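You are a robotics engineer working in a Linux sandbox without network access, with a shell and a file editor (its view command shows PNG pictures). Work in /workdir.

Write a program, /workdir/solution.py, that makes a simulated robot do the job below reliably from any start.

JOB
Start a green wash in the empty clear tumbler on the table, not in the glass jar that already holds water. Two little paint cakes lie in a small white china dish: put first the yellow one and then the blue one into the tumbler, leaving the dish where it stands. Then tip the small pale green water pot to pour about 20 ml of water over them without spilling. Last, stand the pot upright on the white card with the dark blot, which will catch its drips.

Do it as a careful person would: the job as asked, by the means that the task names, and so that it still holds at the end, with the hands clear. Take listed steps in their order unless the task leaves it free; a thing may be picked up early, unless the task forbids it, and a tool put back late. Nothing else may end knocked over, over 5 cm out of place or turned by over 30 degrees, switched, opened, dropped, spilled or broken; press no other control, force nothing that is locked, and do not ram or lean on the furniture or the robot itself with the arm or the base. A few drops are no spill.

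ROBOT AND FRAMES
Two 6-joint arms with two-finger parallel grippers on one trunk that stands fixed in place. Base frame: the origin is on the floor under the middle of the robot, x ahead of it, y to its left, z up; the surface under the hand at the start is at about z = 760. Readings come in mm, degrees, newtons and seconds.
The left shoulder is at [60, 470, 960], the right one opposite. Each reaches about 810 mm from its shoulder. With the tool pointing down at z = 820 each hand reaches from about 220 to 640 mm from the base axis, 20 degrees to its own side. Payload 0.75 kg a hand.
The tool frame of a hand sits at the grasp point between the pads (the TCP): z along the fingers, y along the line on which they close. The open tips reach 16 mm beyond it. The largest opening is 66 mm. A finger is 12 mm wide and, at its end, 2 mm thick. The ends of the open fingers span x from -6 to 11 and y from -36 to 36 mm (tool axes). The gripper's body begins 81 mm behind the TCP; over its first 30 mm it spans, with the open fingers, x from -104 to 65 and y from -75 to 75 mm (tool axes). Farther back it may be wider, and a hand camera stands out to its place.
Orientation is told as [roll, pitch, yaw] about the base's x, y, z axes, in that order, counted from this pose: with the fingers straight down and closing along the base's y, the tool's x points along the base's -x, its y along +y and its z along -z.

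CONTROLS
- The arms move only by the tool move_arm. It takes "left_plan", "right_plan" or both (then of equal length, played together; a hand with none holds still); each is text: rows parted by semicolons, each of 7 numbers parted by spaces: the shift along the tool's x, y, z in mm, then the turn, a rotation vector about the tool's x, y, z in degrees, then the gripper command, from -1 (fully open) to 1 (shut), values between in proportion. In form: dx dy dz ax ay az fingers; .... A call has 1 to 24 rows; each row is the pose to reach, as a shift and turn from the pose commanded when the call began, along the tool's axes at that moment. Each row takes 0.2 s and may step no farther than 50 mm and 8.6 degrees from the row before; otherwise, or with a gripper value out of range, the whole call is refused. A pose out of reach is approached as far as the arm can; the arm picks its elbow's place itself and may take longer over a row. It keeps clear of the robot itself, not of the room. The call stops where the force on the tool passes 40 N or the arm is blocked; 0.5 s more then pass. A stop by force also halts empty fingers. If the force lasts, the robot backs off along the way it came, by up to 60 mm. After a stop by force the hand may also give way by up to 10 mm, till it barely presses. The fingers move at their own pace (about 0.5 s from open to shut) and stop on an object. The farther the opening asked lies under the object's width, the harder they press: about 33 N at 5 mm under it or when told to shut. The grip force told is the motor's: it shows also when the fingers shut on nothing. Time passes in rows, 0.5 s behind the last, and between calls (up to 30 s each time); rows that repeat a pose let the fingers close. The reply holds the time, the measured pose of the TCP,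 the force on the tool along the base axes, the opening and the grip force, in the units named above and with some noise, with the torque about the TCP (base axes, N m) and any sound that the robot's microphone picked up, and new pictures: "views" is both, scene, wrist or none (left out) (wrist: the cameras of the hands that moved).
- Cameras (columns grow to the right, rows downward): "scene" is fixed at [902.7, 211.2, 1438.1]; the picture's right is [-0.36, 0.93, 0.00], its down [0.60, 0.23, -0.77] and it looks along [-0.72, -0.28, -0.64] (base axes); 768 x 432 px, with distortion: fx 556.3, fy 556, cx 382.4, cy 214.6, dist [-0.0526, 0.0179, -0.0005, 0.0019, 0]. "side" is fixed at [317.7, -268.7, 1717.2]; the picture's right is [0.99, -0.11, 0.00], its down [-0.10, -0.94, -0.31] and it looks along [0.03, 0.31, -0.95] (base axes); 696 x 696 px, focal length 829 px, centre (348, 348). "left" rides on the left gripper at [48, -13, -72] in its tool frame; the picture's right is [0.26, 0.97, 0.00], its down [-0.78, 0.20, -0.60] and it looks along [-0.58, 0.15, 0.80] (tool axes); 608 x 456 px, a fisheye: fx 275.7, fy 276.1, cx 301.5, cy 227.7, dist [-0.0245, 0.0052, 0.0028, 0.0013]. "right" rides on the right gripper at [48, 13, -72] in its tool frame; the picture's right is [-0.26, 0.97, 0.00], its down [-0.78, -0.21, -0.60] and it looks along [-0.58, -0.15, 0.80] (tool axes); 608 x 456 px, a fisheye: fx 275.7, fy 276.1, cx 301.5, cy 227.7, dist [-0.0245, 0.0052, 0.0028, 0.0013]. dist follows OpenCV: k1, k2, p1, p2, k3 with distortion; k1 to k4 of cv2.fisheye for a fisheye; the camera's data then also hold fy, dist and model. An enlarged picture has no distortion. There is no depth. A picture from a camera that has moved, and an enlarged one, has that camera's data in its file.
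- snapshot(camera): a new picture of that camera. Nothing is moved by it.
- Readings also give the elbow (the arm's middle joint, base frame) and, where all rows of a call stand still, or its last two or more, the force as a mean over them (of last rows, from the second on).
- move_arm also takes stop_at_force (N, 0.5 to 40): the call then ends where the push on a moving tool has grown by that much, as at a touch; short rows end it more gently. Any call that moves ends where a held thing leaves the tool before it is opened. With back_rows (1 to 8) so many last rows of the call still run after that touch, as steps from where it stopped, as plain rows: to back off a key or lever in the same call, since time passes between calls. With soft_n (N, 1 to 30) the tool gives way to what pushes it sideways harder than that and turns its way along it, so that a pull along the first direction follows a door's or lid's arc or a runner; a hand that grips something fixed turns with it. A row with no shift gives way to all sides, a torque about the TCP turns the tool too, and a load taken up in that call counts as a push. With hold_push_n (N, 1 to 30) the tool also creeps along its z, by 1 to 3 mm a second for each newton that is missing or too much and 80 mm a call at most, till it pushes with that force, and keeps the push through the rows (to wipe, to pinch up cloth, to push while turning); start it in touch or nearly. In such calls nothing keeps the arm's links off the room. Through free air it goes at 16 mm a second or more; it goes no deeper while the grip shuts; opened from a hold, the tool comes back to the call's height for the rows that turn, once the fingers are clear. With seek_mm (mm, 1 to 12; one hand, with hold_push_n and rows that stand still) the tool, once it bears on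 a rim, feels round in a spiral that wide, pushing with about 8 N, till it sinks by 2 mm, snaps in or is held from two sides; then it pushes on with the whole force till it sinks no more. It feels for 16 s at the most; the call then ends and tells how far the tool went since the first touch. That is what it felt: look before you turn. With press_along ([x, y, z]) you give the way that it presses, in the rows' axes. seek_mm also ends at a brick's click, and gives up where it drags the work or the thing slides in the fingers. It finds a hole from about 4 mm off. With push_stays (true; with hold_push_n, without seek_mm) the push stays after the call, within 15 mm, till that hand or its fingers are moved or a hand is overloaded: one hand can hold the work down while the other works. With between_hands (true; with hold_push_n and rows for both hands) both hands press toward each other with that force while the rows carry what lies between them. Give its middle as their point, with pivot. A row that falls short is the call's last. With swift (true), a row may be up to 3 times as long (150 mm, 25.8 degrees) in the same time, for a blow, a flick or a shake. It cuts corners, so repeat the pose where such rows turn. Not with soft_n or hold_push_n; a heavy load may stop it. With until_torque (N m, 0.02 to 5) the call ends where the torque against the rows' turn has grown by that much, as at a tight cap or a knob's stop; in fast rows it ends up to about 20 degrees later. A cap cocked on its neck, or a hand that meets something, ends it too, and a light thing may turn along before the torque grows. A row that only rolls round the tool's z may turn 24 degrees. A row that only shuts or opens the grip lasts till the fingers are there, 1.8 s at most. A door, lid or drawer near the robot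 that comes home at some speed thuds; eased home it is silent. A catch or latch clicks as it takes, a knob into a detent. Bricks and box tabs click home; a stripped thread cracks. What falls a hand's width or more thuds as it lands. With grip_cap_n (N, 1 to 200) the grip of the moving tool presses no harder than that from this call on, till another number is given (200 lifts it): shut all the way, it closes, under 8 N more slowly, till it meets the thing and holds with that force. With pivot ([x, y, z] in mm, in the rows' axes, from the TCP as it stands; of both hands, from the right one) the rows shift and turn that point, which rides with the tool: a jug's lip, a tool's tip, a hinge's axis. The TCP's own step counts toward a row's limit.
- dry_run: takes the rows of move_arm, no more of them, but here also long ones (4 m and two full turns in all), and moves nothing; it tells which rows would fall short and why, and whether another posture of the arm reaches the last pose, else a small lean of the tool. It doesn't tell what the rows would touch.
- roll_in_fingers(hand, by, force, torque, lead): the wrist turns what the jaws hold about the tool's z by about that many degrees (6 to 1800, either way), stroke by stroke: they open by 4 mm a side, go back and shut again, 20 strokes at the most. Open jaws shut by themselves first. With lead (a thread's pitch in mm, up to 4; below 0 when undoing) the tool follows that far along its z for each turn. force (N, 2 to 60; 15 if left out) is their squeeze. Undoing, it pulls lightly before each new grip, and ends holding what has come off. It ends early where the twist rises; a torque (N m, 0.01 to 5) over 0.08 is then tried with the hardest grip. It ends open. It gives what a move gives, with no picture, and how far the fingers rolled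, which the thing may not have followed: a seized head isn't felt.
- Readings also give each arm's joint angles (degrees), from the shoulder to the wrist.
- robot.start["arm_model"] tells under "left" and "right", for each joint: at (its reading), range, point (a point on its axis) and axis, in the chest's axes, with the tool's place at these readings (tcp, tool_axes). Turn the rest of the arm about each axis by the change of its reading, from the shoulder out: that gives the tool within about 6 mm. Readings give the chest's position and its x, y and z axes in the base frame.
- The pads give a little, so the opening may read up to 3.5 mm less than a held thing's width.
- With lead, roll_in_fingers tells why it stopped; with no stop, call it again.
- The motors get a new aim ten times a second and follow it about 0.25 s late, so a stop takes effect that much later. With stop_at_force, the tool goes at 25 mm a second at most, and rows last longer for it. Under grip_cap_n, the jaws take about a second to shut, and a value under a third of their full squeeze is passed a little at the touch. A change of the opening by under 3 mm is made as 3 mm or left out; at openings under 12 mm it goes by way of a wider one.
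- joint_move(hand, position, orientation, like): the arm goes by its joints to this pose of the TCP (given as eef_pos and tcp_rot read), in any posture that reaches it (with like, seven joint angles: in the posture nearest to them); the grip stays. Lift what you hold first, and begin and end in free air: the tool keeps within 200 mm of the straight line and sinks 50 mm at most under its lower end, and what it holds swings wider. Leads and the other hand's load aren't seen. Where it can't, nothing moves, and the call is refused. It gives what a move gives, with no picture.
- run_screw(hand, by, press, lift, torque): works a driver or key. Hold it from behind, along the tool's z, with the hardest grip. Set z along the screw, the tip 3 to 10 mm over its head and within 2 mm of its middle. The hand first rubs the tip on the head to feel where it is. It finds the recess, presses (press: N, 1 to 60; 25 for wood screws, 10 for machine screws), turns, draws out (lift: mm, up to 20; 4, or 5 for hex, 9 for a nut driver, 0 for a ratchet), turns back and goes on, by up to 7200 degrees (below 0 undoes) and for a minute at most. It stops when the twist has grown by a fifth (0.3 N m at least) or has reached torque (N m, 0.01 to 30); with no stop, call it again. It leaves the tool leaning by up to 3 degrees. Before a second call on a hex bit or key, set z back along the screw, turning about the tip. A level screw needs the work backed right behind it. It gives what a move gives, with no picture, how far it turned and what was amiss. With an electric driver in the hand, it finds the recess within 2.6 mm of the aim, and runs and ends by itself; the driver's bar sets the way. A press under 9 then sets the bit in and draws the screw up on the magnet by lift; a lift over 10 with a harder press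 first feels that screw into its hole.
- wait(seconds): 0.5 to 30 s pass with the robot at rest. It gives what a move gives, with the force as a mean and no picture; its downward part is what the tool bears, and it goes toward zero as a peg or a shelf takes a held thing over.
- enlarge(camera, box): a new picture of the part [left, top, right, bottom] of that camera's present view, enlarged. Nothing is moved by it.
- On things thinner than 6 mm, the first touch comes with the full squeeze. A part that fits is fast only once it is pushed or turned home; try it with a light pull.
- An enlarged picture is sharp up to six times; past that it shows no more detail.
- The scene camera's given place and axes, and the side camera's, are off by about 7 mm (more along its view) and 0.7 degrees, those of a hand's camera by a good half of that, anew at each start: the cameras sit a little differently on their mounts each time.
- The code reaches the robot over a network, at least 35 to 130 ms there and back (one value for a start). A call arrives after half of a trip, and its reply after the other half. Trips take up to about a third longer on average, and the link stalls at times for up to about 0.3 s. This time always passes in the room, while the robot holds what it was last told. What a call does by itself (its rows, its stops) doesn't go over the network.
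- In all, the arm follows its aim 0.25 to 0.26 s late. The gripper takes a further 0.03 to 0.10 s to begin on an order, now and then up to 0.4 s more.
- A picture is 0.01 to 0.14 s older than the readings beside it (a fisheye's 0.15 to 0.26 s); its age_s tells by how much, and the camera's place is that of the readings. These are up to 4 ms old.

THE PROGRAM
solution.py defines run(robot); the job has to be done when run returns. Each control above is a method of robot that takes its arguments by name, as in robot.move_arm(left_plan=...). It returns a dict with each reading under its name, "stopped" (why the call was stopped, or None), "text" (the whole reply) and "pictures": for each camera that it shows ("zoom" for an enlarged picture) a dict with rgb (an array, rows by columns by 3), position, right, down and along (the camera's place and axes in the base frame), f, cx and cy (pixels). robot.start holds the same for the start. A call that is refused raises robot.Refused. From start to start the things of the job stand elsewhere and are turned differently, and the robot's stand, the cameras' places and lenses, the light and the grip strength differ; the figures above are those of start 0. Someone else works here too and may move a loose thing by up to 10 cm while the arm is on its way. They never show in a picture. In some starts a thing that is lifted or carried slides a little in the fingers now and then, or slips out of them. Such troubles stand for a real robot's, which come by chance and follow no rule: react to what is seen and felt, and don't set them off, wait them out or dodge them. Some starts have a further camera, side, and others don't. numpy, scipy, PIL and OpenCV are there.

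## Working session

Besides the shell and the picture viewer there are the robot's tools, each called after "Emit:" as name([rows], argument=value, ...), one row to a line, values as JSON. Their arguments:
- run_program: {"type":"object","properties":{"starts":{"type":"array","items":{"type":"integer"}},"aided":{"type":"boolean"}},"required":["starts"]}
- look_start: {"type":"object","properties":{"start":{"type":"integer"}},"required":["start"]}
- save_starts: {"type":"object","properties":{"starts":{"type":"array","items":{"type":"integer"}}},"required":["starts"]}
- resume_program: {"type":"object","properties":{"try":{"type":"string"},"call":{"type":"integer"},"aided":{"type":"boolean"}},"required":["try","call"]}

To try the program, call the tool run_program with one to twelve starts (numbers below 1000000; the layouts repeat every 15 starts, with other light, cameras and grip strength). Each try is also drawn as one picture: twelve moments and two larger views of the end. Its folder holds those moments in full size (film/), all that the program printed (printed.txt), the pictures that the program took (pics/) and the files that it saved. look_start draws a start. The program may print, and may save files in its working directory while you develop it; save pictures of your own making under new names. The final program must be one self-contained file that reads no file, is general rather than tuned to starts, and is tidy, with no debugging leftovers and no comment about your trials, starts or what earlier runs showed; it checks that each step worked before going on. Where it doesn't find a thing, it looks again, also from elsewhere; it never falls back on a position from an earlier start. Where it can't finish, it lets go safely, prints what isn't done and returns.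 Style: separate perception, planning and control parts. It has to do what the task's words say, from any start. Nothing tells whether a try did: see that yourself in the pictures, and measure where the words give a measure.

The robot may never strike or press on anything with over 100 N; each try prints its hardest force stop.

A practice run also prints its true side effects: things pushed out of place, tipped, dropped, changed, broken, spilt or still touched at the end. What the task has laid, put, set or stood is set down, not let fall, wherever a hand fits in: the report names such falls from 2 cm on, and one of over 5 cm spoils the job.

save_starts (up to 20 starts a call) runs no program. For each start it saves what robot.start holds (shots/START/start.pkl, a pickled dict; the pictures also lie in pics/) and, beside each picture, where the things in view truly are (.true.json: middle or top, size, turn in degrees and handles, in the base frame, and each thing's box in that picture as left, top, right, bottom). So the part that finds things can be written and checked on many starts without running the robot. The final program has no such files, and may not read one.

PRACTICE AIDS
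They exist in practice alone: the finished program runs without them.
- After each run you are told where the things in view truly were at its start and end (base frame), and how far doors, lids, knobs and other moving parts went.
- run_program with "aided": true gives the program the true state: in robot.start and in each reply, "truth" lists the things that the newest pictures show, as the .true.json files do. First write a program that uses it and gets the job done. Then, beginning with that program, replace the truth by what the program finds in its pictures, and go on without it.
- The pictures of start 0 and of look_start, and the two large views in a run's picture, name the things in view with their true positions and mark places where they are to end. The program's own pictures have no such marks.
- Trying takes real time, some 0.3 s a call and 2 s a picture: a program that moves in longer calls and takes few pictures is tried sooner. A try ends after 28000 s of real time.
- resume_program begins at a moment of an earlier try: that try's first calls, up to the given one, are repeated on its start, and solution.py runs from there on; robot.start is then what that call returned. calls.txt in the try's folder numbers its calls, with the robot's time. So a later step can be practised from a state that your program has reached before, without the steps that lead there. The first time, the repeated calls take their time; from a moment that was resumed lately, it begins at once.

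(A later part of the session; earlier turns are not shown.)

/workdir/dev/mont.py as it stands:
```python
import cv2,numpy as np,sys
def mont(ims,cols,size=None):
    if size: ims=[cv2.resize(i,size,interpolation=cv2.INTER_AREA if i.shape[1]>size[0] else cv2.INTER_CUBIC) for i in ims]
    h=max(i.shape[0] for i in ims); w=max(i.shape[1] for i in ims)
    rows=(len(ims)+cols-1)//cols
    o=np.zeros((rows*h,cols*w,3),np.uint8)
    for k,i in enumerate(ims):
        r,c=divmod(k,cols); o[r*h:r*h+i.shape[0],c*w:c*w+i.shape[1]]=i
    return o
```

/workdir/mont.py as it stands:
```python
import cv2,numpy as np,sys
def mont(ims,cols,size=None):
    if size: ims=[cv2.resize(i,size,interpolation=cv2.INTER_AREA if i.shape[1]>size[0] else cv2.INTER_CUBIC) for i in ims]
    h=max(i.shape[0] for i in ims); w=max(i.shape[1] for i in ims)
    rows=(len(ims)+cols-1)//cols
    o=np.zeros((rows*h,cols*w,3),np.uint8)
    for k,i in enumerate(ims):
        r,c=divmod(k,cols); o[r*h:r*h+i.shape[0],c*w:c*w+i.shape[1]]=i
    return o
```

```bash
cd /workdir; cat src/h_arm.py src/i_clear.py src/j_plan.py
```

```text
# ======================================================================================
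# Planning: the arm and the hand
# ======================================================================================

UPPER_ARM, ELBOW_SET, FOREARM, HAND_LENGTH = 305.85, 11.23, 300.0, 199.7
JOINT_LOW = np.array([-170.0, -95.0, 27.0, -165.0, 10.0, -170.0])
JOINT_HIGH = np.array([170.0, 66.0, 160.0, 165.0, 118.0, 170.0])


def about_y(angle):
    c, s = np.cos(np.radians(angle)), np.sin(np.radians(angle))
    return np.array([[c, 0, s], [0, 1, 0], [-s, 0, c]])


def about_z(angle):
    c, s = np.cos(np.radians(angle)), np.sin(np.radians(angle))
    return np.array([[c, -s, 0], [s, c, 0], [0, 0, 1]])


class Linkage:
    """Kinematics of one arm. Joints: waist, shoulder, elbow, forearm roll, wrist pitch, wrist roll."""

    def __init__(self, start, side):
        model = start["arm_model"][side]
        self.shoulder = np.add(start["chest position"], model["point"][1])
        mirror = np.sign(model["axis"][0][2])
        self.signs = np.array([mirror, 1, 1, mirror, 1, mirror])
        self.lean, self.roll = np.eye(3), 0.0

    def corrected(self, read, true):
        """A copy that gives the true tool pose near the place where one read and one true pose were taken."""
        other = copy.copy(self)
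        other.shoulder = self.shoulder + true[:3, 3] - read[:3, 3]
        other.roll = turn_of(read[:3, :3].T @ true[:3, :3])[2]
        other.lean = true[:3, :3] @ about_z(-other.roll) @ read[:3, :3].T
        return other

    def from_reading(self, angles):
        return np.delete(angles, 2) * self.signs

    def wrist(self, q):
        reach = (about_y(q[1] + ELBOW_SET) @ UP) * UPPER_ARM + (about_y(q[1] + q[2]) @ UP) * FOREARM
        return self.shoulder + about_z(q[0]) @ reach

    def tool(self, q):
        axes = about_z(q[0]) @ about_y(q[1] + q[2]) @ about_z(q[3]) @ about_y(q[4]) @ about_z(q[5])
        return pose(self.wrist(q) + HAND_LENGTH * axes[:, 2], self.lean @ axes @ about_z(self.roll))

    def joints(self, tool, margin=0.0):
        """The joint angles (elbow up, wrist bent forward) that give a tool pose, or None."""
        axes = self.lean.T @ tool[:3, :3] @ about_z(-self.roll)
        reach = tool[:3, 3] - HAND_LENGTH * axes[:, 2] - self.shoulder
        cosine = (reach @ reach - UPPER_ARM ** 2 - FOREARM ** 2) / (2 * UPPER_ARM * FOREARM)
        if abs(cosine) >= 1:
            return None
        bend = np.arccos(cosine)
        upper = (np.arctan2(np.hypot(reach[0], reach[1]), reach[2])
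                 - np.arctan2(FOREARM * np.sin(bend), UPPER_ARM + FOREARM * cosine))
        arm = np.array([azimuth_of(reach), np.degrees(upper) - ELBOW_SET, np.degrees(bend) + ELBOW_SET])
        m = (about_z(arm[0]) @ about_y(arm[1] + arm[2])).T @ axes
        wrist = np.degrees([np.arctan2(m[1, 2], m[0, 2]), np.arccos(np.clip(m[2, 2], -1, 1)),
                            np.arctan2(m[2, 1], -m[2, 0])])
        q = np.concatenate([arm, wrist])
        return q if np.all(q > JOINT_LOW + margin) and np.all(q < JOINT_HIGH - margin) else None

    def trace(self, tools, margin=0.0):
        """Postures along closely spaced tool poses, or None where the arm cannot follow them smoothly."""
        path = []
        for tool in tools:
            q = self.joints(tool, margin)
            if q is None or path and np.abs(q - path[-1]).max() > 35:
                return None
            path.append(q)

    def radial(self, point):
        """Azimuth of a point as seen from the shoulder."""
        return azimuth_of(np.asarray(point)[:2] - self.shoulder[:2])

    def distance(self, point):
        return np.linalg.norm(np.asarray(point)[:2] - self.shoulder[:2])


def discomfort(path):
    """Grows as joints come near the ends of their range, the straight wrist among them."""
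    margin = np.minimum(path - JOINT_LOW, JOINT_HIGH - path).reshape(-1, 6).min(0)
    return np.exp(-margin / 8).sum()


def straight(*tools, step=8.0):
    """Closely spaced poses along straight lines through the given ones."""
    out = [tools[0]]
    for a, b in zip(tools, tools[1:]):
        count = int(np.max(np.divide(pose_gap(a, b), (step, step / 2.5)))) + 1
        out += [blend(a, b, k / count) for k in range(1, count + 1)]
    return out


def tool_at(tips, axes):
    """The tool pose with these axes that has its fingertips at a point."""
    return pose(tips - axes @ TIP_MIDDLE, axes)


def box_points(low, high, step):
    """Points on the faces of a box."""
    axes = [np.linspace(a, b, int(np.ceil((b - a) / step)) + 1) for a, b in zip(low, high)]
    points = np.stack(np.meshgrid(*axes), -1).reshape(-1, 3)
    return points[np.any((points == low) | (points == high), axis=1)]


BODY = np.vstack([box_points(low, high, 12) for low, high in (
    ((-30, -75, -115), (30, 75, -81)),
    ((-104, -30, -150), (-30, 30, -81)),
    ((30, -35, -110), (65, 35, -62)),
    ((-45, -45, -200), (45, 45, -115)))])


def finger_points(gap, back):
    """Points on the outside of both fingers, at the given distances from their ends."""
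    corners = finger_corners(gap, back)
    following = np.roll(corners, 1, axis=1)
    points = np.vstack([corners + part * (following - corners) for part in (0, 0.25, 0.5, 0.75)]).reshape(-1, 3)
    return np.vstack([points, points * [1, -1, 1]])


def hand_points(gap):
    return np.vstack([finger_points(gap, np.arange(0, 97, 6)), BODY])

# ======================================================================================
# Planning: room to move
# ======================================================================================

PLATFORM_FRONT, PLATFORM_TOP = 190.0, 850.0
TRAVEL_Z = TABLE_Z + 120.0
TUMBLER_INSIDE = np.array([[32.3, 11.0], [37.2, 92.0]])
TUMBLER_OUTSIDE = np.array([[34.5, 0.0], [39.7, 92.0]])
DISH_OUTLINE = np.array([[20, 0], [34, 15], [37, 24.6], [35.2, 24.6], [32, 16], [18, 4]])


class Solid:
    """Signed distance from an upright round thing, given by its outline of (radius, height) pairs."""

    STEP, BELOW = 0.25, 10.0

    def __init__(self, outline):
        closed = np.vstack([[0, outline[0, 1]], outline, [0, outline[-1, 1]]])
        mask = cv2.fillPoly(np.zeros((900, 600), np.uint8), [self._cells(closed).astype(np.int32)], 1)
        inside, outside = (cv2.distanceTransform(m, cv2.DIST_L2, cv2.DIST_MASK_PRECISE) for m in (mask, 1 - mask))
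        self.field = (outside - inside) * self.STEP

    def _cells(self, pairs):
        return np.clip(np.round((pairs + [0, self.BELOW]) / self.STEP), 0, [599, 899]).astype(int)

    def distance(self, xy, points):
        local = points - on_table(xy)
        cells = self._cells(np.stack([np.hypot(local[..., 0], local[..., 1]), local[..., 2]], -1))
        return self.field[cells[..., 1], cells[..., 0]]


SOLIDS = {"dish": Solid(DISH_OUTLINE), "tumbler": Solid(TUMBLER_OUTSIDE), "pot": Solid(POT_OUTSIDE)}


def without(places, name):
    return {other: xy for other, xy in places.items() if other != name}


def clearance(points, places):
    """Distance of each point from the table, the robot's platform and the things at their places."""
    platform = np.hypot(np.maximum(points[..., 0] - PLATFORM_FRONT, 0), np.maximum(points[..., 2] - PLATFORM_TOP, 0))
    things = [SOLIDS[name].distance(xy, points) for name, xy in places.items() if name in SOLIDS]
    return np.min([points[..., 2] - TABLE_Z, platform, *things], axis=0)


def least_clearance(tools, points, places):
    return min(clearance(apply(tool, points), places).min() for tool in tools)


def cake_distance(cake, points):
    beyond = np.abs(apply(inverse(cake), points)) - CAKE_HALF
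    return np.linalg.norm(np.maximum(beyond, 0), axis=-1) + np.minimum(beyond.max(-1), 0)


def raised(tool, points, height=TRAVEL_Z):
    """The pose lifted, if need be, till all the points that ride on it are at the height."""
    return shifted(tool, UP * max(0.0, height - apply(tool, points)[:, 2].min()))


def overhead(model, tips, spin=0.0):
    """The posture with the fingertips at a point and the tool as steep as the arm's reach allows."""
    for slant in range(0, 51, 5):
        q = model.joints(tool_at(tips, slanted(model.radial(tips), slant, spin)), margin=6)
        if q is not None:
            return q
    raise Trouble("a place to look from is out of reach")


def route(model, start, goal, points):
    """Postures from start to goal, arched so that the points sink under neither end's nor the travel height."""
    part = np.linspace(0, 1, 21)[:, None]
    for arch in range(0, 30, 2):
        path = start + part * (goal - start) - arch * np.sin(np.pi * part) * np.eye(6)[1]
        lowest = [apply(model.tool(q), points)[:, 2].min() for q in path]
        if min(lowest) > min(lowest[0], lowest[-1], TRAVEL_Z) - 4:
            return path
    raise Trouble("no way was found that stays above the things on the table")


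# ======================================================================================
# Planning: taking a cake and letting it into the tumbler
# ======================================================================================

SIDE_PLAY = 4.0
RELEASE_PLAY = 2.5
WALL_MARGIN = 2.5
HOVER = 22.0


def grip_risks(cake, other, places, axes, width):
    """Places for the fingertips round a cake, for given tool axes, and the risk of a miss at each."""
    down = unit(axes[:, 1] * axes[2, 1] - UP)
    along = np.cross(axes[:, 1], down)
    half_length, half_height = (np.abs(way @ cake[:3, :3]) @ CAKE_HALF for way in (along, down))
    offset, aside, bite = (grid.ravel() for grid in np.meshgrid(
        np.arange(-11, 11.1, 1.0), np.arange(-1.5, 1.6, 0.75), np.arange(3, 7.1, 0.75)))
    tips = (cake[:3, 3] + offset[:, None] * along + aside[:, None] * axes[:, 1]
            + (bite - half_height)[:, None] * down)
    shape = np.vstack([finger_corners(gap, np.arange(0, 25, 4)).reshape(-1, 3) for gap in (width, width + 2 * SIDE_PLAY)])
    points = tips[:, None] + (np.vstack([shape, shape * [1, -1, 1]]) - TIP_MIDDLE) @ axes.T
    margins = [clearance(points, places).min(1) + 2.0, bite - 2.5, half_length - np.abs(offset),
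               SIDE_PLAY - np.abs(aside)]
    if other is not None:
        margins.append(cake_distance(other, points).min(1))
    return tips, np.exp(-np.array(margins)).sum(0) + 0.002 * np.abs(offset)


def plan_cake_grip(model, cake, other, places):
    """The tool pose in which to shut the fingers on a cake, and the cake's width between them."""
    options = []
    for axis in np.flatnonzero(np.abs(cake[2, :3]) < 0.65):
        width = 2 * CAKE_HALF[axis]
        for sign, roll, slant in itertools.product((1, -1), (0.0, 0.5), range(-30, 31, 6)):
            closing = unit(sign * cake[:3, axis] * [1, 1, 1 - roll])
            forward = turn(closing * slant) @ unit(closing * closing[2] - UP)
            axes = np.c_[np.cross(closing, forward), closing, forward]
            grip = tool_at(cake[:3, 3], axes)
            path = model.trace(straight(grip, grip @ pose(-UP * HOVER), shifted(grip, UP * 110), step=30), margin=3)
            if path is not None:
                tips, risks = grip_risks(cake, other, places, axes, width)
                cost = risks.min() + 0.2 * discomfort(path) + 0.002 * abs(slant) + 0.1 * roll + 0.15 * (width > 20)
                options.append((cost, tool_at(tips[risks.argmin()], axes), width))
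    for cost, grip, width in sorted(options, key=lambda option: option[0]):
        hand = hand_points(width + 2 * SIDE_PLAY)
        way = [grip, grip @ pose(-UP * HOVER)]
        if cost < 6 and least_clearance(way, hand[hand[:, 2] < -15], places) > 6:
            return grip, width
    raise Trouble("the fingers find no room to take the cake")


def way_out(cake, other):
    """The shift that draws a gripped cake from under the other one, if that lies on it."""
    if other is None or other[2, 3] < cake[2, 3] + 2 or cake_distance(cake, other[:3, 3]) > 16:
        return UP * 18
    return 18 * unit(unit((cake[:3, 3] - other[:3, 3]) * [1, 1, 0]) + 1.2 * UP)


def deepest_entry(xy, axes, points):
    """The pose with these axes that brings the points, which ride on the tool, deepest into the tumbler."""
    rim = TUMBLER_INSIDE[-1, 1]
    offsets = (np.indices((25, 25)).reshape(2, -1).T - 12) * 1.25
    entries = np.c_[offsets, np.full(len(offsets), rim)]
    shape = (points - TIP_MIDDLE) @ axes.T
    depth = np.full(len(entries), -20.0)
    for step in 48 * 0.5 ** np.arange(8):
        at = (entries + (depth + step)[:, None] * axes[:, 2])[:, None] + shape
        wall = radius_at(TUMBLER_INSIDE, at[..., 2]) - np.hypot(at[..., 0], at[..., 1])
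        depth += step * (np.maximum(at[..., 2] - rim, wall).min(1) > WALL_MARGIN)
    best = depth.argmax()
    return tool_at(on_table(xy) + entries[best] + depth[best] * axes[:, 2], axes)


def backed_out(tool, points, height):
    """The pose drawn back along the fingers till all the points that ride on it are at the height."""
    return tool @ pose(UP * (height - apply(tool, points)[:, 2].min()) / tool[2, 2])


def plan_release(model, like, held, width, places):
    """The lowest pose in the tumbler in which the fingers can still open. Held: the cake's corners on the tool."""
    xy, gap = places["tumbler"], width + 2 * RELEASE_PLAY
    fingers = finger_corners(gap, np.arange(0, 70, 2.5))[:, 2:].reshape(-1, 3)
    points = np.vstack([fingers, fingers * [1, -1, 1], held])
    options = []
    for spin in (0, 90, -90, 150, -150):
        for slant in range(0, 52, 3):
            axes = slanted(model.radial(xy), slant, spin)
            if model.joints(tool_at(on_table(xy, TUMBLER_HEIGHT) + 20 * axes[:, 2], axes), margin=2) is None:
                continue
            tool = deepest_entry(xy, axes, points)
            path = model.trace(straight(tool, backed_out(tool, points, TRAVEL_Z), step=20), margin=3)
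            if path is not None and least_clearance([tool], BODY, places) > 5:
                fall = apply(tool, held)[:, 2].mean() - TABLE_Z - TUMBLER_INSIDE[0, 1]
                options.append((fall + 2 * discomfort(path) + abs(spin) / 60 + abs(path[0, 5] - like[5]) / 200, tool))
                break
    if not options:
        raise Trouble("the tumbler is out of reach")
    return min(options, key=lambda option: option[0])[1]


# ======================================================================================
# Planning: taking, tipping and standing the pot
# ======================================================================================

POT_WIDTH = 2 * POT_OUTSIDE[:, 0].max()
POT_GRIPS = ((41.0, 27.0), (46.0, 31.0), (35.0, 25.0))
MOST_TILT = 78.0
LIP_SETBACK = 5.0


def tilt_of(thing):
    return angle_between(thing[:3, 2], UP)


def pot_in_hand(slant, height):
    """The pot's pose on a tool that takes its belly aslant, with the hand camera above its mouth."""
    return inverse(pose([-3.0, 0.0, height], slanted(0, slant, 180)))


def laden_points(held):
    return np.vstack([hand_points(POT_WIDTH), apply(held, POT_POINTS)])


def upright_axes(held, azimuth, tilt=0.0, side=1, lean=0.0):
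    """Tool axes, facing the azimuth, at which the held pot is tilted by so much.

    The tilt comes mostly from a roll of the wrist to one side; a share of it, the lean, flattens the tool.
    """
    own = angle_between(held[:3, 2], -UP)
    slant = own + lean * tilt
    s, t = np.radians([own, slant])
    roll = np.arccos(np.clip((np.cos(np.radians(tilt)) - np.cos(s) * np.cos(t)) / (np.sin(s) * np.sin(t)), -1, 1))
    return slanted(azimuth, slant, 180 - azimuth_of(held[:3, 2]) + side * np.degrees(roll))


def standing_tool(held, foot, azimuth):
    """The tool pose at which the held pot stands upright with its foot at a point."""
    axes = upright_axes(held, azimuth)
    return pose(foot - axes @ held[:3, 3], axes)


def standing_options(model, held, foot, places):
    """(cost, azimuth, posture at travel height) for the ways in which a hand can be at a standing pot."""
    hand, options = hand_points(FULL_GAP), []
    for azimuth in model.radial(foot) + np.arange(-120, 121, 8):
        tool = standing_tool(held, foot, azimuth)
        path = model.trace(straight(tool, raised(tool, laden_points(held)), step=25), margin=3)
        if path is not None:
            room = least_clearance([tool], hand, without(places, "pot"))
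            if room > 7:
                options.append((discomfort(path) + np.exp((7 - room) / 6), azimuth, path[-1]))
    return sorted(options, key=lambda option: option[0])


def lip_of(pot):
    """The lowest point of a tilted pot's lip, and the level way that the water runs off it."""
    low = unit(-pot[2, :3] * [1, 1, 0])
    return apply(pot, POT_OUTSIDE[-1, 0] * low + POT_MOUTH[1] * UP), unit(pot[:3, 2] * [1, 1, 0])


def pouring_tools(held, xy, style, tilts):
    """Tool poses for these tilts, with the lip over the tumbler and all as low as its rim allows."""
    azimuth, side, lean = style
    points, tools = laden_points(held), []
    for tilt in tilts:
        lip, way = lip_of(pose(np.zeros(3), upright_axes(held, azimuth, max(tilt, 1.0), side, lean)) @ held)
        tool = pose(on_table(xy) - lip - LIP_SETBACK * way, upright_axes(held, azimuth, tilt, side, lean))
        at = apply(tool, points) - on_table(xy)
        beside = np.maximum(np.hypot(at[:, 0], at[:, 1]) - TUMBLER_OUTSIDE[-1, 0] - 8, 0)
        above = 9 + max(0.0, 20 - tilt / 2)
        tools.append(shifted(tool, UP * np.max(TUMBLER_OUTSIDE[-1, 1] + above - 1.5 * beside - at[:, 2])))
    return tools


def stream_clearance(tool, held):
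    """How far the hand stays from the falling water."""
    lip, way = lip_of(tool @ held)
    at = apply(tool, hand_points(POT_WIDTH)) - lip
    at = at[at[:, 2] < 3] * [1, 1, 0]
    return np.linalg.norm(at - np.clip(at @ way, 0, 10)[:, None] * way, axis=1).min(initial=50.0)


def pouring_options(model, held, places):
    """(cost, style, posture with the pot upright) for the ways in which an arm can pour."""
    xy, tilts, options = places["tumbler"], np.linspace(0, MOST_TILT, 12), []
    for side, lean in itertools.product((1, -1), (0.0, 0.08, 0.16, 0.24)):
        facing_x = pouring_tools(held, xy, (0.0, side, lean), tilts)
        if min(stream_clearance(tool, held) for tool in facing_x[7:]) < 10:
            continue
        fall = np.mean([lip_of(tool @ held)[0][2] for tool in facing_x[7:]]) - TABLE_Z - TUMBLER_HEIGHT
        for azimuth in model.radial(xy) + np.arange(-96, 97, 8):
            about_tumbler = pose(on_table(xy), about_z(azimuth)) @ pose(-on_table(xy))
            tools = [about_tumbler @ tool for tool in facing_x]
            path = model.trace(tools, margin=3)
            if path is not None and least_clearance(tools[::2], BODY, without(places, "pot")) > 8:
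                options.append((discomfort(path) + fall / 30, (azimuth, side, lean), path[0]))
    return sorted(options, key=lambda option: option[0])


def next_option(model, held, start, options):
    """The best of the options that the arm can swing to with the pot kept nearly upright, or None."""
    best = None
    for cost, choice, goal in options:
        if best is not None and cost > best[0]:
            break
        tilt = max(tilt_of(model.tool(q) @ held) for q in np.linspace(start, goal, 9)[1:-1])
        if tilt < 20 and (best is None or cost + tilt / 30 < best[0]):
            best = (cost + tilt / 30, choice, goal)
    return best


def plan_pot_grip(model, places, to_pour):
    """(cost, pot on the tool, azimuth) of the best grip from which the rest can be done, or None."""
    plans = []
    for rank, grip in enumerate(POT_GRIPS):
        held = pot_in_hand(*grip)
        stages = [pouring_options(model, held, places)] if to_pour else []
        stages.append(standing_options(model, held, on_table(places["card"], CARD_THICKNESS), places))
        for cost, azimuth, q in standing_options(model, held, on_table(places["pot"]), places):
            for options in stages:
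                step = next_option(model, held, q, options)
                if step is None:
                    break
                cost, q = cost + step[0], step[2]
            else:
                plans.append((cost + 0.3 * rank, held, azimuth))
    return min(plans, key=lambda plan: plan[0], default=None)
```

```bash
cd /workdir; cat src/k_ctrl.py dev/dbg.py dev/load.py dev/layouts.py
```

```text
# ======================================================================================
# Control
# ======================================================================================

ROW_MM, ROW_DEGREES, ROW_SECONDS, MOST_ROWS = 49.0, 8.4, 0.2, 19
LEARNT_MISS = np.array([4, 4, 4, 0.8, 0.8, 0.8])
PARKING = np.array([260.0, 480.0, 1045.0])


class Servo:
    """Brings one soft-jointed arm to joint angles, as its motors read them.

    A joint stands still till its command leads it by some angle. The commands allow for this
    friction, for the sag under the arm's weight, and for a bias that is learnt from every move.
    """

    def __init__(self, robot, side):
        self.robot, self.side = robot, side
        self.linkage = Linkage(robot.start, side)
        self.reading = robot.start
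        self.gap = FULL_GAP
        self.bias = np.zeros(6)
        self.command = self.command_for(self.joints)

    def read(self, name):
        return self.reading[f"{self.side}_{name}"]

    @property
    def read_pose(self):
        axes = Rotation.from_euler("xyz", self.read("tcp_rot"), degrees=True).as_matrix() @ TOOL_DOWN
        return pose(self.read("eef_pos"), axes)

    @property
    def joints(self):
        rough = self.linkage.from_reading(self.read("joint angles"))
        fine = self.linkage.joints(self.read_pose, margin=-15)
        return fine if fine is not None and np.abs(fine - rough).max() < 1 else rough

    def command_for(self, q, way=0):
        """The commanded pose under which joints that move in these directions (-1, 0 or 1) come to q."""
        stretch = (self.linkage.distance(self.linkage.wrist(q)) - 450) / 100
        friction = np.array([0.12, 1.1 + 0.14 * stretch, 0.45, 0.07, 0.16, 0.07])
        sag = np.array([0, -1.19 - 0.3 * stretch, -0.22, 0, -0.12, 0])
        return nudged(self.linkage.tool(q + sag + friction * way), self.bias)

    def send(self, commands, **options):
        """Plays commanded poses as one call. Returns whether it ran to its end."""
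        tools = [self.command]
        for tool in commands:
            last = tools[-1]
            count = int(np.max(np.divide(pose_gap(last, tool), (ROW_MM, ROW_DEGREES)))) + 1
            tools += [blend(last, tool, k / count) for k in range(1, count + 1)]
        steps = [inverse(self.command) @ tool for tool in tools[1:]]
        rows = [[*step[:3, 3], *turn_of(step[:3, :3]), 1 - 2 * self.gap / FULL_GAP] for step in steps]
        plan = ";".join(" ".join(f"{n:.3f}" for n in row) for row in rows)
        self.reading = self.robot.move_arm(**{f"{self.side}_plan": plan}, **options)
        self.command = self.command_for(self.joints) if self.reading["stopped"] else tools[-1]
        return not self.reading["stopped"]

    def play(self, path, **options):
        """Plays joint angles, one set a row, and learns from where the arm comes to rest."""
        commands, anchor, way = [], self.joints, np.zeros(6)
        for q in path:
            moved = np.abs(q - anchor) > 0.06
            way, anchor = np.where(moved, np.sign(q - anchor), way), np.where(moved, q, anchor)
            commands.append(self.command_for(q, way))
        if not self.send(commands + commands[-1:], **options):
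            return False
        wanted, reached = self.linkage.tool(path[-1]), self.read_pose
        miss = np.r_[wanted[:3, 3] - reached[:3, 3], turn_of(wanted[:3, :3] @ reached[:3, :3].T)]
        self.bias += 0.5 * np.clip(miss, -LEARNT_MISS, LEARNT_MISS)
        return True

    def follow(self, path, pace=200.0, turn_pace=35.0, **options):
        """Moves through joint waypoints, starting and ending softly. Paces are the highest speeds a second."""
        path = np.vstack([self.joints, path])
        path = np.vstack([np.linspace(a, b, int(np.abs(b - a).max() / 2) + 1, endpoint=False)
                          for a, b in zip(path, path[1:])] + [path[-1]])
        tools = [self.linkage.tool(q) for q in path]
        gaps = np.array([pose_gap(a, b) for a, b in zip(tools, tools[1:])])
        seconds = np.maximum(np.max(gaps / [pace, turn_pace], axis=1), np.abs(np.diff(path, axis=0)).max(1) / 50)
        clock = np.r_[0, np.cumsum(seconds + 1e-6)]
        rows = max(2, int(np.ceil(1.5 * clock[-1] / ROW_SECONDS)))
        calls = -(-rows // MOST_ROWS)
        part = np.linspace(0, 1, -(-rows // calls) + 1)[1:]
        for call in range(calls):
            times = (call + part * part * (3 - 2 * part)) * clock[-1] / calls
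            if not self.play(np.array([np.interp(times, clock, q) for q in path.T]).T, **options):
                return False
        return True

    def relax(self, rows=1, **options):
        """Takes the strain off the joints, so that they don't creep on."""
        return self.send([self.command_for(self.joints)] * rows, **options)


class Arm(Servo):
    """An arm that knows where its tool truly is, by locating its hand camera on the table map."""

    def __init__(self, robot, side):
        super().__init__(robot, side)
        self.view = View(robot.start["pictures"][side])
        self.view.balance()
        self.mount = self.told_mount = inverse(self.read_pose) @ self.view.told
        self.model = self.linkage
        self.outward = np.array([1, np.sign(self.linkage.shoulder[1]), 1])
        self.table = None
        self.located = False
        self.parked = False
        self.load = np.zeros((0, 3))

    @property
    def pose(self):
        return self.model.tool(self.joints)

    @property
    def points(self):
        """Points on the hand and on what it holds, in the tool frame."""
        return np.vstack([hand_points(self.read("finger_gap")), self.load])

    @property
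    def holding(self):
        return self.gap == 0 and self.read("finger_gap") > 3

    def calibrate(self, views):
        """Finds how the camera sits on the hand, from its views with open fingers."""
        self.mount = calibrate_mount(views, self.told_mount)
        for view in views:
            view.pose = view.told @ inverse(self.told_mount) @ self.mount
            view.hidden = hand_shadow(view, view.pose @ inverse(self.mount), FULL_GAP)

    def believe(self, view):
        """Corrects the arm's model by a view whose true pose is known."""
        self.model = self.linkage.corrected(view.told @ inverse(self.told_mount), view.pose @ inverse(self.mount))

    def look(self):
        """A view from the hand at rest, located on the table map where that can be done."""
        self.relax(rows=2, views="wrist")
        view = View(self.reading["pictures"][self.side])
        view.pose, view.gain = self.pose @ self.mount, self.view.gain
        view.hidden = hand_shadow(view, self.pose, self.read("finger_gap"))
        if len(self.load):
            view.hidden |= shadow(view, self.pose, [self.load])
        view.balance()
        self.view = view
        self.located = self.table is not None and (self.table.locate(view) or self.table.locate(view, search=70))
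        if self.located:
            self.believe(view)
        return view

    def enlarge(self, point, radius):
        """An enlarged view of what lies round a point of the last view."""
        half = max(radius / self.view.mm_per_pixel(point), 40)
        middle = np.clip(self.view.project(point), 10, self.view.size - 10)
        box = np.r_[np.maximum(middle - half, 0), np.minimum(middle + half, self.view.size)]
        zoom = View(self.robot.enlarge(camera=self.side, box=[int(n) for n in box])["pictures"]["zoom"])
        zoom.pose, zoom.gain = self.view.pose @ inverse(self.view.told) @ zoom.told, self.view.gain
        zoom.hidden = hand_shadow(zoom, self.view.pose @ inverse(self.mount), self.read("finger_gap"))
        return zoom

    def move(self, path, pace, turn_pace):
        if path is None:
            raise Trouble(f"a pose is out of the {self.side} arm's reach")
        self.parked = False
        if not self.follow(path, pace, turn_pace):
            raise Trouble(f"the {self.side} arm was stopped: {self.reading['stopped']}")

    def travel(self, q):
        """Swings to a posture, high above the things on the table."""
        path = None if q is None else route(self.model, self.joints, q, self.points)
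        self.move(path, *((150, 35) if self.holding else (300, 50)))

    def glide(self, *tools, pace=100.0, turn_pace=30.0):
        """Moves the tool along straight lines through the poses."""
        self.move(self.model.trace(straight(self.pose, *tools), margin=-4), pace, turn_pace)

    def settle(self, tool, tolerance, tries=3):
        """Corrects the tool's pose till the fingertips are within the tolerance, or the tries are used up."""
        for _ in range(tries):
            if np.linalg.norm(apply(tool, TIP_MIDDLE) - apply(self.pose, TIP_MIDDLE)) < tolerance:
                return
            self.glide(tool, pace=50)

    def rise(self, back=0.0):
        """Draws the hand back along its fingers by so much, and then up to the travel height."""
        if apply(self.pose, self.points)[:, 2].min() > TRAVEL_Z - 10:
            return
        drawn = self.pose @ pose(-UP * back)
        path = self.model.trace(straight(self.pose, drawn, raised(drawn, self.points)), margin=-4)
        if path is None:
            path = [self.joints]
            while apply(self.model.tool(path[-1]), self.points)[:, 2].min() < TRAVEL_Z:
                path.append(path[-1] - np.eye(6)[1])
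        self.move(path, 100, 30)

    def park(self):
        """Takes the hand aside, out of the other's way and of the cameras' sight of the things."""
        if not self.parked:
            self.rise()
            self.travel(overhead(self.model, PARKING * self.outward))
            self.parked = True

    def shut(self, force):
        """Shuts the fingers and returns the gap that is left."""
        self.gap = 0.0
        self.relax(rows=6, grip_cap_n=force)
        return self.read("finger_gap")

    def open(self, gap=FULL_GAP):
        self.gap, self.load = gap, self.load[:0]
        self.relax(rows=4)



import pickle,time,traceback
np.set_printoptions(suppress=True,precision=2,linewidth=200)
LOG=[];MOVES=[];NOTES=[];STAGE=['']
def keep(tag,view,**k):
    d=dict(view.__dict__); d['hidden']=None if view.hidden is None else np.packbits(view.hidden); LOG.append(dict(tag=tag,view=d,stage=STAGE[0],n=len(MOVES),**k))
def say(*a): NOTES.append(f'[{len(MOVES)}/{len(LOG)}] '+' '.join(str(np.round(x,2)) if isinstance(x,(float,np.floating,np.ndarray)) else str(x) for x in a))
def wrap(owner,name,after):
    g=globals(); f=getattr(owner,name) if owner else g[name]
    def w(*a,**k):
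        r=f(*a,**k); after(r,*a,**k); return r
    setattr(owner,name,w) if owner else g.__setitem__(name,w)
_send=Servo.send
def _logged(self,commands,**o):
    b=self.joints; c0=self.command.copy(); t0=self.reading['clock']; r=_send(self,commands,**o)
    MOVES.append(dict(side=self.side,stage=STAGE[0],before=b,c0=c0,cmds=np.array(commands),after=self.joints,t0=t0,t=self.reading['clock'],stopped=self.reading['stopped'],F=self.read('wrist_force'),gap=self.read('finger_gap'),pose=self.pose,text=self.reading['text'],truth=self.reading.get('truth')))
    if self.reading['stopped']: say('STOP',self.reading['stopped'])
    for line in self.reading['text'].split('\n'):
        if 'sound' in line or 'hear' in line: say('SOUND',line[:150])
    return r
Servo.send=_logged
wrap(Arm,'look',lambda r,a:(keep('look',r,side=a.side,located=a.located,tool=a.pose,truth=a.reading.get('truth')),a.table is not None and not a.located and say('NOT LOCATED',getattr(r,'info',0))))
wrap(Arm,'enlarge',lambda r,a,*x:keep('zoom',r,side=a.side))
wrap(Room,'fixed_views',lambda r,*x:[keep('fixed',v) for v in r])
wrap(Room,'find',lambda r,room,v:say('find',r,room.places))
wrap(Room,'rescale',lambda r,room,v,rad:say('rescale',rad))
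wrap(Arm,'shut',lambda r,a,f:say('shut',r,'tips',apply(a.pose,TIP_MIDDLE)))
wrap(Arm,'open',lambda r,a,*g:say('open',a.read('finger_gap'),'tips',apply(a.pose,TIP_MIDDLE)))
wrap(Arm,'glide',lambda r,a,*t,**k:say('glide',apply(t[-1],TIP_MIDDLE),'miss',apply(a.pose,TIP_MIDDLE)-apply(t[-1],TIP_MIDDLE),pose_gap(a.pose,t[-1])[1],'F',a.read('wrist_force')))
wrap(None,'fit_rim',lambda r,v,e,*x:say('rim',e.__name__,*r))
wrap(None,'fit_card',lambda r,*x:say('card',*r))
wrap(None,'fit_pot',lambda r,v,g,**k:say('pot',r[0][:3,3],'tilt',tilt_of(r[0]),'sup',r[1],'from guess',(inverse(g)@r[0])[:3,3],angle_between(g[:3,2],r[0][:3,2])))
wrap(None,'water_level',lambda r,v,p:say('level',r,v.info,r and water_below(r)))
wrap(None,'fit_cake',lambda r,v,c,*x:say('cake',c,None if r is None else f'{r[:3,3]} long {r[:3,0]} up {r[:3,2]}',getattr(v[0],'info',0)))
wrap(None,'paint_within',lambda r,v,c,*x:say('paint',c,r))
wrap(None,'plan_cake_grip',lambda r,*x:say('plan grip',apply(r[0],TIP_MIDDLE),'x',r[0][:3,0],'z',r[0][:3,2],r[1]))
wrap(None,'plan_release',lambda r,*x:say('plan release',apply(r,TIP_MIDDLE),'x',r[:3,0],'z',r[:3,2]))
wrap(Job,'recover',lambda r,*x:say('RECOVERED'))
_att=Job.attempt
def _attempt(self,step,*a):
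    STAGE[0]=step.__name__+''.join(a); say('=====',STAGE[0],'clock',self.arm.reading['clock']); return _att(self,step,*a)
Job.attempt=_attempt
_init=Trouble.__init__
def _ti(self,*a): _init(self,*a); say('TROUBLE',*a)
Trouble.__init__=_ti
def dump(**k):
    pickle.dump((LOG,dict(k,moves=MOVES)),open('log.pkl','wb')); open('notes.txt','w').write('\n'.join(NOTES)+'\n')
_run=run
def run(robot):
    try: _run(robot)
    finally: dump()
import sys,time,pickle,glob,os
sys.path.insert(0,'/workdir/dev')
from mont import mont
for _f in sorted(glob.glob('/workdir/src/*.py')): exec(compile(open(_f).read(),_f,'exec'))
np.set_printoptions(suppress=True,precision=2,linewidth=200)
STARTS=[0,3,7,12,14,19,20,26]
def rpose(r,h): return pose(r[h+'_eef_pos'],Rotation.from_euler('xyz',r[h+'_tcp_rot'],degrees=True).as_matrix()@TOOL_DOWN)
def getlog(s):
    L=pickle.load(open(f'/workdir/runs/007_start{s}/log.pkl','rb'))
    for l in L: l['v']=View(l['pic'])
    return L
def located(s):
    f=f'/workdir/v/loc{s}.pkl'; L=getlog(s)
    if not os.path.exists(f):
        for l in L:
            if not l['zoom']: l['v'].balance()
        t=time.time()
        hands=[[l['v'] for l in L if l['cam']==h and l['tag'] in('survey','start')][::-1] for h in('left','right')]
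        M,placed=map_table([l['v'] for l in L if l['tag']=='clear'],hands); print(s,'map',len(placed),'of',6+sum(l['tag']=='clear' for l in L),round(time.time()-t,1))
        for k,l in enumerate(L):
            v=l['v']
            if l['tag'].endswith('w'):
                ref=hands[l['cam']=='right'][0]; v.pose=v.told@inverse(ref.told)@ref.pose
                t=time.time();ok=M.locate(v); ok or print('   ',l['tag'],ok,getattr(v,'info',0),round(time.time()-t,1))
            if l['zoom']: p=L[k-1]['v']; v.pose=p.pose@inverse(p.told)@v.told; v.gain=p.gain
        pickle.dump([(l['v'].pose,l['v'].gain) for l in L],open(f,'wb'))
    for l,(p,g) in zip(L,pickle.load(open(f,'rb'))): l['v'].pose=p; l['v'].gain=g
    return L
def gettruth(s): return {t['name']:t for t in pickle.load(open(f'/workdir/runs/007_start{s}/log.pkl','rb'))[0]['read']['truth']}
from plot import plot
def runlog(run,s):
    LOG,k=pickle.load(open(glob.glob(f'/workdir/runs/{run:03d}_start{s}/log.pkl')[0],'rb'))
    for l in LOG:
        v=View.__new__(View); v.__dict__.update(l['view']); l['v']=v
        if v.hidden is not None and v.hidden.ndim==1: v.hidden=np.unpackbits(v.hidden)[:v.rgb.shape[0]*v.rgb.shape[1]].reshape(v.rgb.shape[:2])>0
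    return LOG,k
def show(ims,cols,size=None): cv2.imwrite('/workdir/v/a.png',mont(ims,cols,size)[...,::-1])
LAY={}
for _s in range(15):
    import json
    _t={}
    for _f in glob.glob(f'/workdir/shots/{_s}/pics/*.true.json'):
        for _o in json.load(open(_f))['things']: _t[_o['name']]=np.array(_o['centre'][:2])
    LAY[_s]=dict(dish=_t['china tinting dish'],tumbler=_t['spare rinsing glass'],pot=_t['celadon water pot'],card=_t['blotted card'])
ST=pickle.load(open('/workdir/shots/0/start.pkl','rb')); KIN={h:Linkage(ST,h) for h in('left','right')}
def cakes(d): return pose(on_table(d,8)+[-5,1,0],turn([0,0,90])),pose(on_table(d,16.1)+[5.4,-10.3,0],turn([0,10,0])@turn([0,0,88]))
```

```bash
cd /workdir; cat src/m_job.py
```

```text
# ======================================================================================
# The job
# ======================================================================================

DOSE, DOSE_SLACK = 20.0, 1.5
CAKE_GRIP, POT_GRIP = 15.0, 200.0
ATTEMPTS = 6
LOOKOUTS = np.array([[330.0, 285.0, 1045.0], [400.0, 155.0, 945.0]])
FURTHER_LOOKOUTS = np.array([[300.0, 30.0, 980.0], [470.0, 60.0, 1000.0], [470.0, 300.0, 1020.0]])


class Job:
    def __init__(self, robot):
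        self.robot = robot
        self.arms = [Arm(robot, side) for side in ("left", "right")]
        self.room = None
        self.lost_at = {}
        self.decoys = []
        self.held = None
        self.water_at_first = self.water = None

    @property
    def places(self):
        return self.room.places

    def use(self, arm):
        if arm is not self.arm:
            self.arm.park()
        self.arm = arm

    def use_nearest(self, *points):
        self.use(min(self.arms, key=lambda arm: max(arm.linkage.distance(point) for point in points)))

    def attempt(self, step, *arguments):
        """Runs a step, and again from what is then seen for as long as it runs into trouble."""
        for left in reversed(range(ATTEMPTS)):
            try:
                return step(*arguments)
            except Trouble as trouble:
                if not left:
                    raise
                print(f"Trying again: {trouble}.")
                self.recover()

    def recover(self):
        arm = self.arm
        arm.relax(rows=2)
        if not arm.holding and len(arm.load):
            arm.load, self.held = arm.load[:0], None
        arm.rise(back=0 if self.held is not None else 30)
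        if not arm.holding:
            arm.open()

    # ---- looking ----

    def survey(self):
        """Maps the table from all cameras and finds the dish, the tumbler, the pot and the card."""
        by_hand = []
        for arm in self.arms:
            views = [arm.view]
            for tips in LOOKOUTS:
                arm.travel(overhead(arm.model, tips * arm.outward))
                views.insert(0, arm.look())
            arm.park()
            arm.calibrate(views)
            by_hand.append(views)
        self.room = Room(self.robot, by_hand)
        for arm, views in zip(self.arms, by_hand):
            arm.table = self.room.table
            arm.believe(views[0])
        if self.room.find(self.room.first_views):
            self.search_all()

    def search_all(self):
        """Looks over the whole table again, from other places."""
        views = []
        for arm in self.arms:
            self.use(arm)
            for tips in FURTHER_LOOKOUTS:
                arm.travel(overhead(arm.model, tips * arm.outward))
                views.append(arm.look())
        self.arm.park()
        missing = set(self.room.find(views + self.room.fixed_views())) - set(self.places)
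        if missing:
            raise Trouble(f"the {' and the '.join(sorted(missing))} could not be found")

    def look(self, everywhere=False):
        """Looks with the working hand, or with the fixed cameras too, and notes what has been moved."""
        views = [self.arm.look()] + (self.room.fixed_views() if everywhere else [])
        self.room.refresh(views)
        return views

    def look_down_at(self, xy, back, everywhere=False):
        """Looks from the travel height, with the fingertips so far short of a place."""
        model = self.arm.model
        self.arm.travel(overhead(model, on_table(xy, TRAVEL_Z - TABLE_Z) - back * heading(model.radial(xy))))
        return self.look(everywhere)

    def note(self, name, xy, leeway):
        """Notes a thing's measured place. A thing that has gone farther than the leeway calls for a new plan."""
        moved = np.linalg.norm(xy - self.planned[name])
        self.places[name] = xy
        if moved > leeway:
            raise Trouble(f"the {name} is not where it was")

    def commit(self):
        """Remembers the places on which the coming moves are planned."""
        self.planned = dict(self.places)

    def check_unmoved(self):
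        """Calls for a new plan if a thing near the hand has been moved since the plan was made."""
        for name, xy in self.places.items():
            if np.linalg.norm(xy - self.planned[name]) > 8 and np.linalg.norm(xy - self.arm.pose[:2, 3]) < 260:
                raise Trouble(f"the {name} has been moved")

    def measure_tumbler(self):
        xy, _, support = fit_rim(self.arm.view, dark_line, self.places["tumbler"], TUMBLER_RADIUS, TUMBLER_HEIGHT)
        if support < 0.25:
            raise Trouble("the tumbler's rim is not seen")
        self.places["tumbler"] = xy

    def measure_dish(self):
        """Measures the dish in the last view and returns an enlarged view of it."""
        zoom = self.arm.enlarge(on_table(self.places["dish"], 12), 52)
        xy, radius, support = fit_rim(zoom, white_edge, self.places["dish"], DISH_RADIUS, DISH_HEIGHT)
        if support < 0.3:
            raise Trouble("the dish's rim is not seen")
        self.places["dish"] = xy
        if not self.room.scaled and support > 0.6 and self.arm.located:
            self.room.rescale(zoom, radius)
            self.look()
            return self.measure_dish()
        return zoom

    # ---- the cakes ----

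    def put_cake(self, colour):
        """Takes a cake from the dish, or from where it has fallen, and lets it into the tumbler."""
        if not self.arm.holding:
            spot = self.seek_cake(colour) if colour in self.lost_at else None
            if spot is not None and np.linalg.norm(spot - self.places["tumbler"]) < TUMBLER_INSIDE[0, 0]:
                return
            self.pick_cake(colour, spot)
        try:
            self.release_cake()
        finally:
            self.lost_at[colour] = self.arm.pose[:2, 3]
        if not self.in_tumbler(colour):
            raise Trouble(f"the {colour} cake is not seen in the tumbler")

    def seek_cake(self, colour):
        """The likeliest place of a cake that has left the fingers; None if that is in the dish."""
        near = self.lost_at[colour]
        for back in (40, 130, -40):
            views = self.look_down_at(near, back, everywhere=True)
            for spot in self.room.patches(views, colour, near):
                if all(np.linalg.norm(spot - decoy) > 20 for decoy in self.decoys):
                    return spot if np.linalg.norm(spot - self.places["dish"]) > DISH_RADIUS else None
        self.search_all()
        raise Trouble(f"the {colour} cake is not found")

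    def cake_view(self, spot):
        """An enlarged view of the dish, or of a spot on the table, from the hand's last view."""
        if not self.arm.located:
            raise Trouble("the hand's place is not sure")
        return self.measure_dish() if spot is None else self.arm.enlarge(on_table(spot, 5), 45)

    def measure_cakes(self, zooms, colour, spot):
        near = on_table(self.places["dish"], 12) if spot is None else on_table(spot, 5)
        cake = fit_cake(zooms, colour, near)
        if cake is None or cake[2, 3] < TABLE_Z + 1:
            if spot is None:
                self.lost_at.setdefault(colour, near[:2])
            else:
                self.decoys.append(spot)
            raise Trouble(f"the {colour} cake is not made out")
        return cake, fit_cake(zooms, OTHER_COLOUR[colour], near) if spot is None else None

    def pick_cake(self, colour, spot):
        self.use_nearest(self.places["dish"] if spot is None else spot, self.places["tumbler"])
        arm, zooms = self.arm, []
        for back in (55, -15):
            self.look_down_at(self.places["dish"] if spot is None else spot, back, everywhere=bool(zooms))
            if zooms:
                self.check_unmoved()
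            zooms.append(self.cake_view(spot))
            self.commit()
        cake, other = self.measure_cakes(zooms, colour, spot)
        grip, width = plan_cake_grip(arm.model, cake, other, self.places)
        arm.gap = width + 24
        arm.travel(arm.model.joints(raised(grip, arm.points), margin=-4))
        self.look()
        self.check_unmoved()
        arm.glide(grip @ pose(-UP * HOVER))
        self.look()
        self.check_unmoved()
        cake, other = self.measure_cakes(zooms + [self.cake_view(spot)], colour, spot)
        tips, risks = grip_risks(cake, other, self.places, grip[:3, :3], width)
        grip = tool_at(tips[risks.argmin()], grip[:3, :3])
        arm.gap = width + 2 * SIDE_PLAY
        arm.glide(grip @ pose(-UP * 9), pace=50)
        arm.settle(grip @ pose(-UP * 9), 1.2)
        arm.glide(grip, pace=30)
        arm.settle(grip, 1.0, tries=1)
        gap = arm.shut(CAKE_GRIP)
        if not width - 4.5 < gap < width + 2:
            arm.open(width + 2 * SIDE_PLAY)
            raise Trouble(f"the fingers missed the {colour} cake")
        arm.load = apply(inverse(arm.pose) @ cake, CAKE_CORNERS)
        arm.load[:, 1] -= arm.load[:, 1].mean()
        self.lost_at[colour] = cake[:2, 3]
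        arm.glide(shifted(arm.pose, way_out(cake, other)), pace=25)
        arm.rise()

    def release_cake(self):
        arm = self.arm
        width = np.ptp(arm.load[:, 1])
        for height in (TRAVEL_Z, TABLE_Z + TUMBLER_HEIGHT + 9):
            self.commit()
            inside = plan_release(arm.model, arm.joints, arm.load, width, self.places)
            hover = backed_out(inside, np.vstack([finger_points(width, [0, 20]), arm.load]), height)
            if height == TRAVEL_Z:
                arm.travel(arm.model.joints(hover, margin=-4))
            else:
                arm.glide(hover, pace=60)
            self.look(everywhere=height == TRAVEL_Z)
            self.check_unmoved()
            self.measure_tumbler()
            if not arm.holding:
                raise Trouble("the cake has slipped from the fingers")
        shift = np.r_[self.places["tumbler"] - self.planned["tumbler"], 0]
        inside = shifted(inside, shift)
        arm.glide(inside @ pose(-UP * 14), pace=50)
        arm.settle(inside @ pose(-UP * 14), 1.5)
        arm.glide(inside, pace=30)
        arm.open(width + 2 * RELEASE_PLAY)
        arm.glide(shifted(hover, shift), pace=60)
        arm.rise()
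        arm.open()

    def in_tumbler(self, colour):
        for back in (0, 60):
            self.look_down_at(self.places["tumbler"], back)
            self.measure_tumbler()
            floor = on_table(self.places["tumbler"], TUMBLER_INSIDE[0, 1] + 6)
            if paint_within(self.arm.enlarge(floor, 50), colour, floor, TUMBLER_INSIDE[0, 0] - 4) > 60:
                return True
        return False

    # ---- the pot ----

    def measure_pot(self):
        """Measures the standing pot in the last view. Returns its pose and an enlarged view of it."""
        zoom = self.arm.enlarge(on_table(self.places["pot"], 35), 45)
        pot, support = fit_pot(zoom, pose(on_table(self.places["pot"])), standing=True)
        if support < 0.4:
            raise Trouble("the pot is not made out")
        self.places["pot"] = pot[:2, 3]
        return pot, zoom

    def gauge_pot(self):
        """Reads how much water the standing pot holds."""
        for back in (50, 75, 30):
            self.look_down_at(self.places["pot"], back, everywhere=back == 50)
            pot, zoom = self.measure_pot()
            level = water_level(zoom, pot)
            if level is not None:
                return water_below(level)
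        raise Trouble("the water in the pot is not seen")

    def plan_pot(self, to_pour):
        plans = [(plan, arm) for arm in self.arms if (plan := plan_pot_grip(arm.model, self.places, to_pour))]
        if not plans:
            raise Trouble("no arm can reach the pot and all that it is needed for")
        (_, held, azimuth), arm = min(plans, key=lambda pair: pair[0][0])
        self.use(arm)
        return held, azimuth

    def pick_pot(self, to_pour):
        self.plan_pot(to_pour)
        self.water = self.gauge_pot()
        if self.water_at_first is None:
            self.water_at_first = self.water
        held, azimuth = self.plan_pot(to_pour)
        arm = self.arm
        self.commit()

        def grip(above):
            return standing_tool(held, on_table(self.places["pot"], above), azimuth)

        arm.travel(arm.model.joints(grip(TRAVEL_Z - TABLE_Z), margin=-4))
        for above in (45, 0):
            self.look(everywhere=above > 0)
            self.check_unmoved()
            self.measure_pot()
            arm.glide(grip(above), pace=70)
        arm.settle(grip(0), 1.5)
        if abs(arm.shut(POT_GRIP) - POT_WIDTH + 1.5) > 3.5:
            arm.open()
            raise Trouble("the fingers missed the pot")
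        self.hold(held)
        del self.places["pot"]
        arm.rise()

    def hold(self, held):
        self.held, self.arm.load = held, apply(held, POT_POINTS)

    def measure_held(self):
        """Measures how the pot sits in the fingers. Returns its pose and an enlarged view of it."""
        arm = self.arm
        if not arm.holding:
            raise Trouble("the pot has slipped from the fingers")
        tool = arm.view.pose @ inverse(arm.mount)
        zoom = arm.enlarge(apply(tool @ self.held, UP * 50), 32)
        pot, support = fit_pot(zoom, tool @ self.held)
        if support < 0.3:
            raise Trouble("the pot is not made out in the fingers")
        self.hold(inverse(tool) @ pot)
        return pot, zoom

    def tip(self, style, start, end, turn_pace):
        tilts = np.linspace(start, end, int(abs(end - start) / 4) + 2)[1:]
        self.arm.glide(*pouring_tools(self.held, self.places["tumbler"], style, tilts), pace=60, turn_pace=turn_pace)

    def pour_once(self, leave):
        """Tips the held pot over the tumbler till so much water is left in it, and reads what is left."""
        arm = self.arm
        self.look()
        self.measure_held()
        choice = next_option(arm.model, self.held, arm.joints, pouring_options(arm.model, self.held, self.places))
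        if choice is None:
            self.stand_pot()
            raise Trouble("the tumbler is out of this arm's reach")
        _, style, start = choice
        self.commit()
        arm.travel(start)
        self.look(everywhere=True)
        self.check_unmoved()
        self.measure_tumbler()
        self.measure_held()
        ready, full = tilt_that_leaves(self.water) - 12, min(tilt_that_leaves(leave), MOST_TILT)
        self.tip(style, 0, ready, 25)
        try:
            self.look()
            self.check_unmoved()
            self.measure_tumbler()
            self.measure_held()
            self.tip(style, ready, full, 10)
            self.robot.wait(seconds=2)
            arm.look()
            self.measure_held()
        finally:
            if arm.holding:
                self.tip(style, tilt_of(arm.pose @ self.held), 0, 25)
        arm.look()
        pot, zoom = self.measure_held()
        level = water_level(zoom, pot)
        self.water = leave if level is None else water_below(level, tilt_of(pot))

    def pour(self):
        if self.held is None:
            self.pick_pot(to_pour=True)
        leave = self.water_at_first - DOSE
        for _ in range(3):
            self.pour_once(leave)
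            short = self.water - (self.water_at_first - DOSE)
            if short < DOSE_SLACK:
                return
            leave -= short

    def measure_card(self, views):
        xy, angle, support = fit_card(views, self.places["card"])
        if support < 0.5:
            raise Trouble("the card is not made out")
        self.places["card"] = xy
        return angle

    def stand_pot(self):
        """Stands the held pot in the middle of the card."""
        arm = self.arm
        choice = next_option(arm.model, self.held, arm.joints,
                             standing_options(arm.model, self.held, on_table(self.places["card"]), self.places))
        if choice is None:
            raise Trouble("the card is out of this arm's reach")
        _, azimuth, start = choice
        self.commit()
        arm.travel(start)
        for above in (25, 0):
            views = self.look(everywhere=True)
            self.check_unmoved()
            self.measure_card(views)
            self.measure_held()
            tool = standing_tool(self.held, on_table(self.places["card"], CARD_THICKNESS + max(above, 5)), azimuth)
            arm.glide(tool, pace=70)
        arm.settle(tool, 1.5)
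        arm.glide(shifted(tool, -UP * 7), pace=15)
        self.places["pot"] = (arm.pose @ self.held)[:2, 3]
        self.held = None
        arm.open()
        arm.rise()

    def put_pot_on_card(self):
        if self.held is None:
            self.pick_pot(to_pour=False)
        self.stand_pot()
        views = self.look_down_at(self.places["pot"], 50, everywhere=True)
        self.measure_pot()
        angle = self.measure_card(views)
        if np.any(np.abs((self.places["pot"] - self.places["card"]) @ turn(UP * angle)[:2, :2]) > CARD_SIZE / 2 - 25):
            raise Trouble("the pot does not stand well on the card")

    # ---- all of it ----

    def steps(self):
        return [("find the things", self.survey, ()),
                ("put the yellow cake into the tumbler", self.put_cake, ("yellow",)),
                ("put the blue cake into the tumbler", self.put_cake, ("blue",)),
                ("pour the water", self.pour, ()),
                ("stand the pot on the card", self.put_pot_on_card, ())]


def run(robot):
    job = Job(robot)
    steps = job.steps()
    for number, (name, step, arguments) in enumerate(steps):
        try:
            job.attempt(step, *arguments)
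        except (Trouble, robot.Refused) as trouble:
            print(f"Not done: {'; '.join(name for name, *_ in steps[number:])} ({trouble}).")
            return
    job.arm.park()
    print(f"Done: both cakes are in the tumbler, with about {job.water_at_first - job.water:.0f} ml of water.")
```

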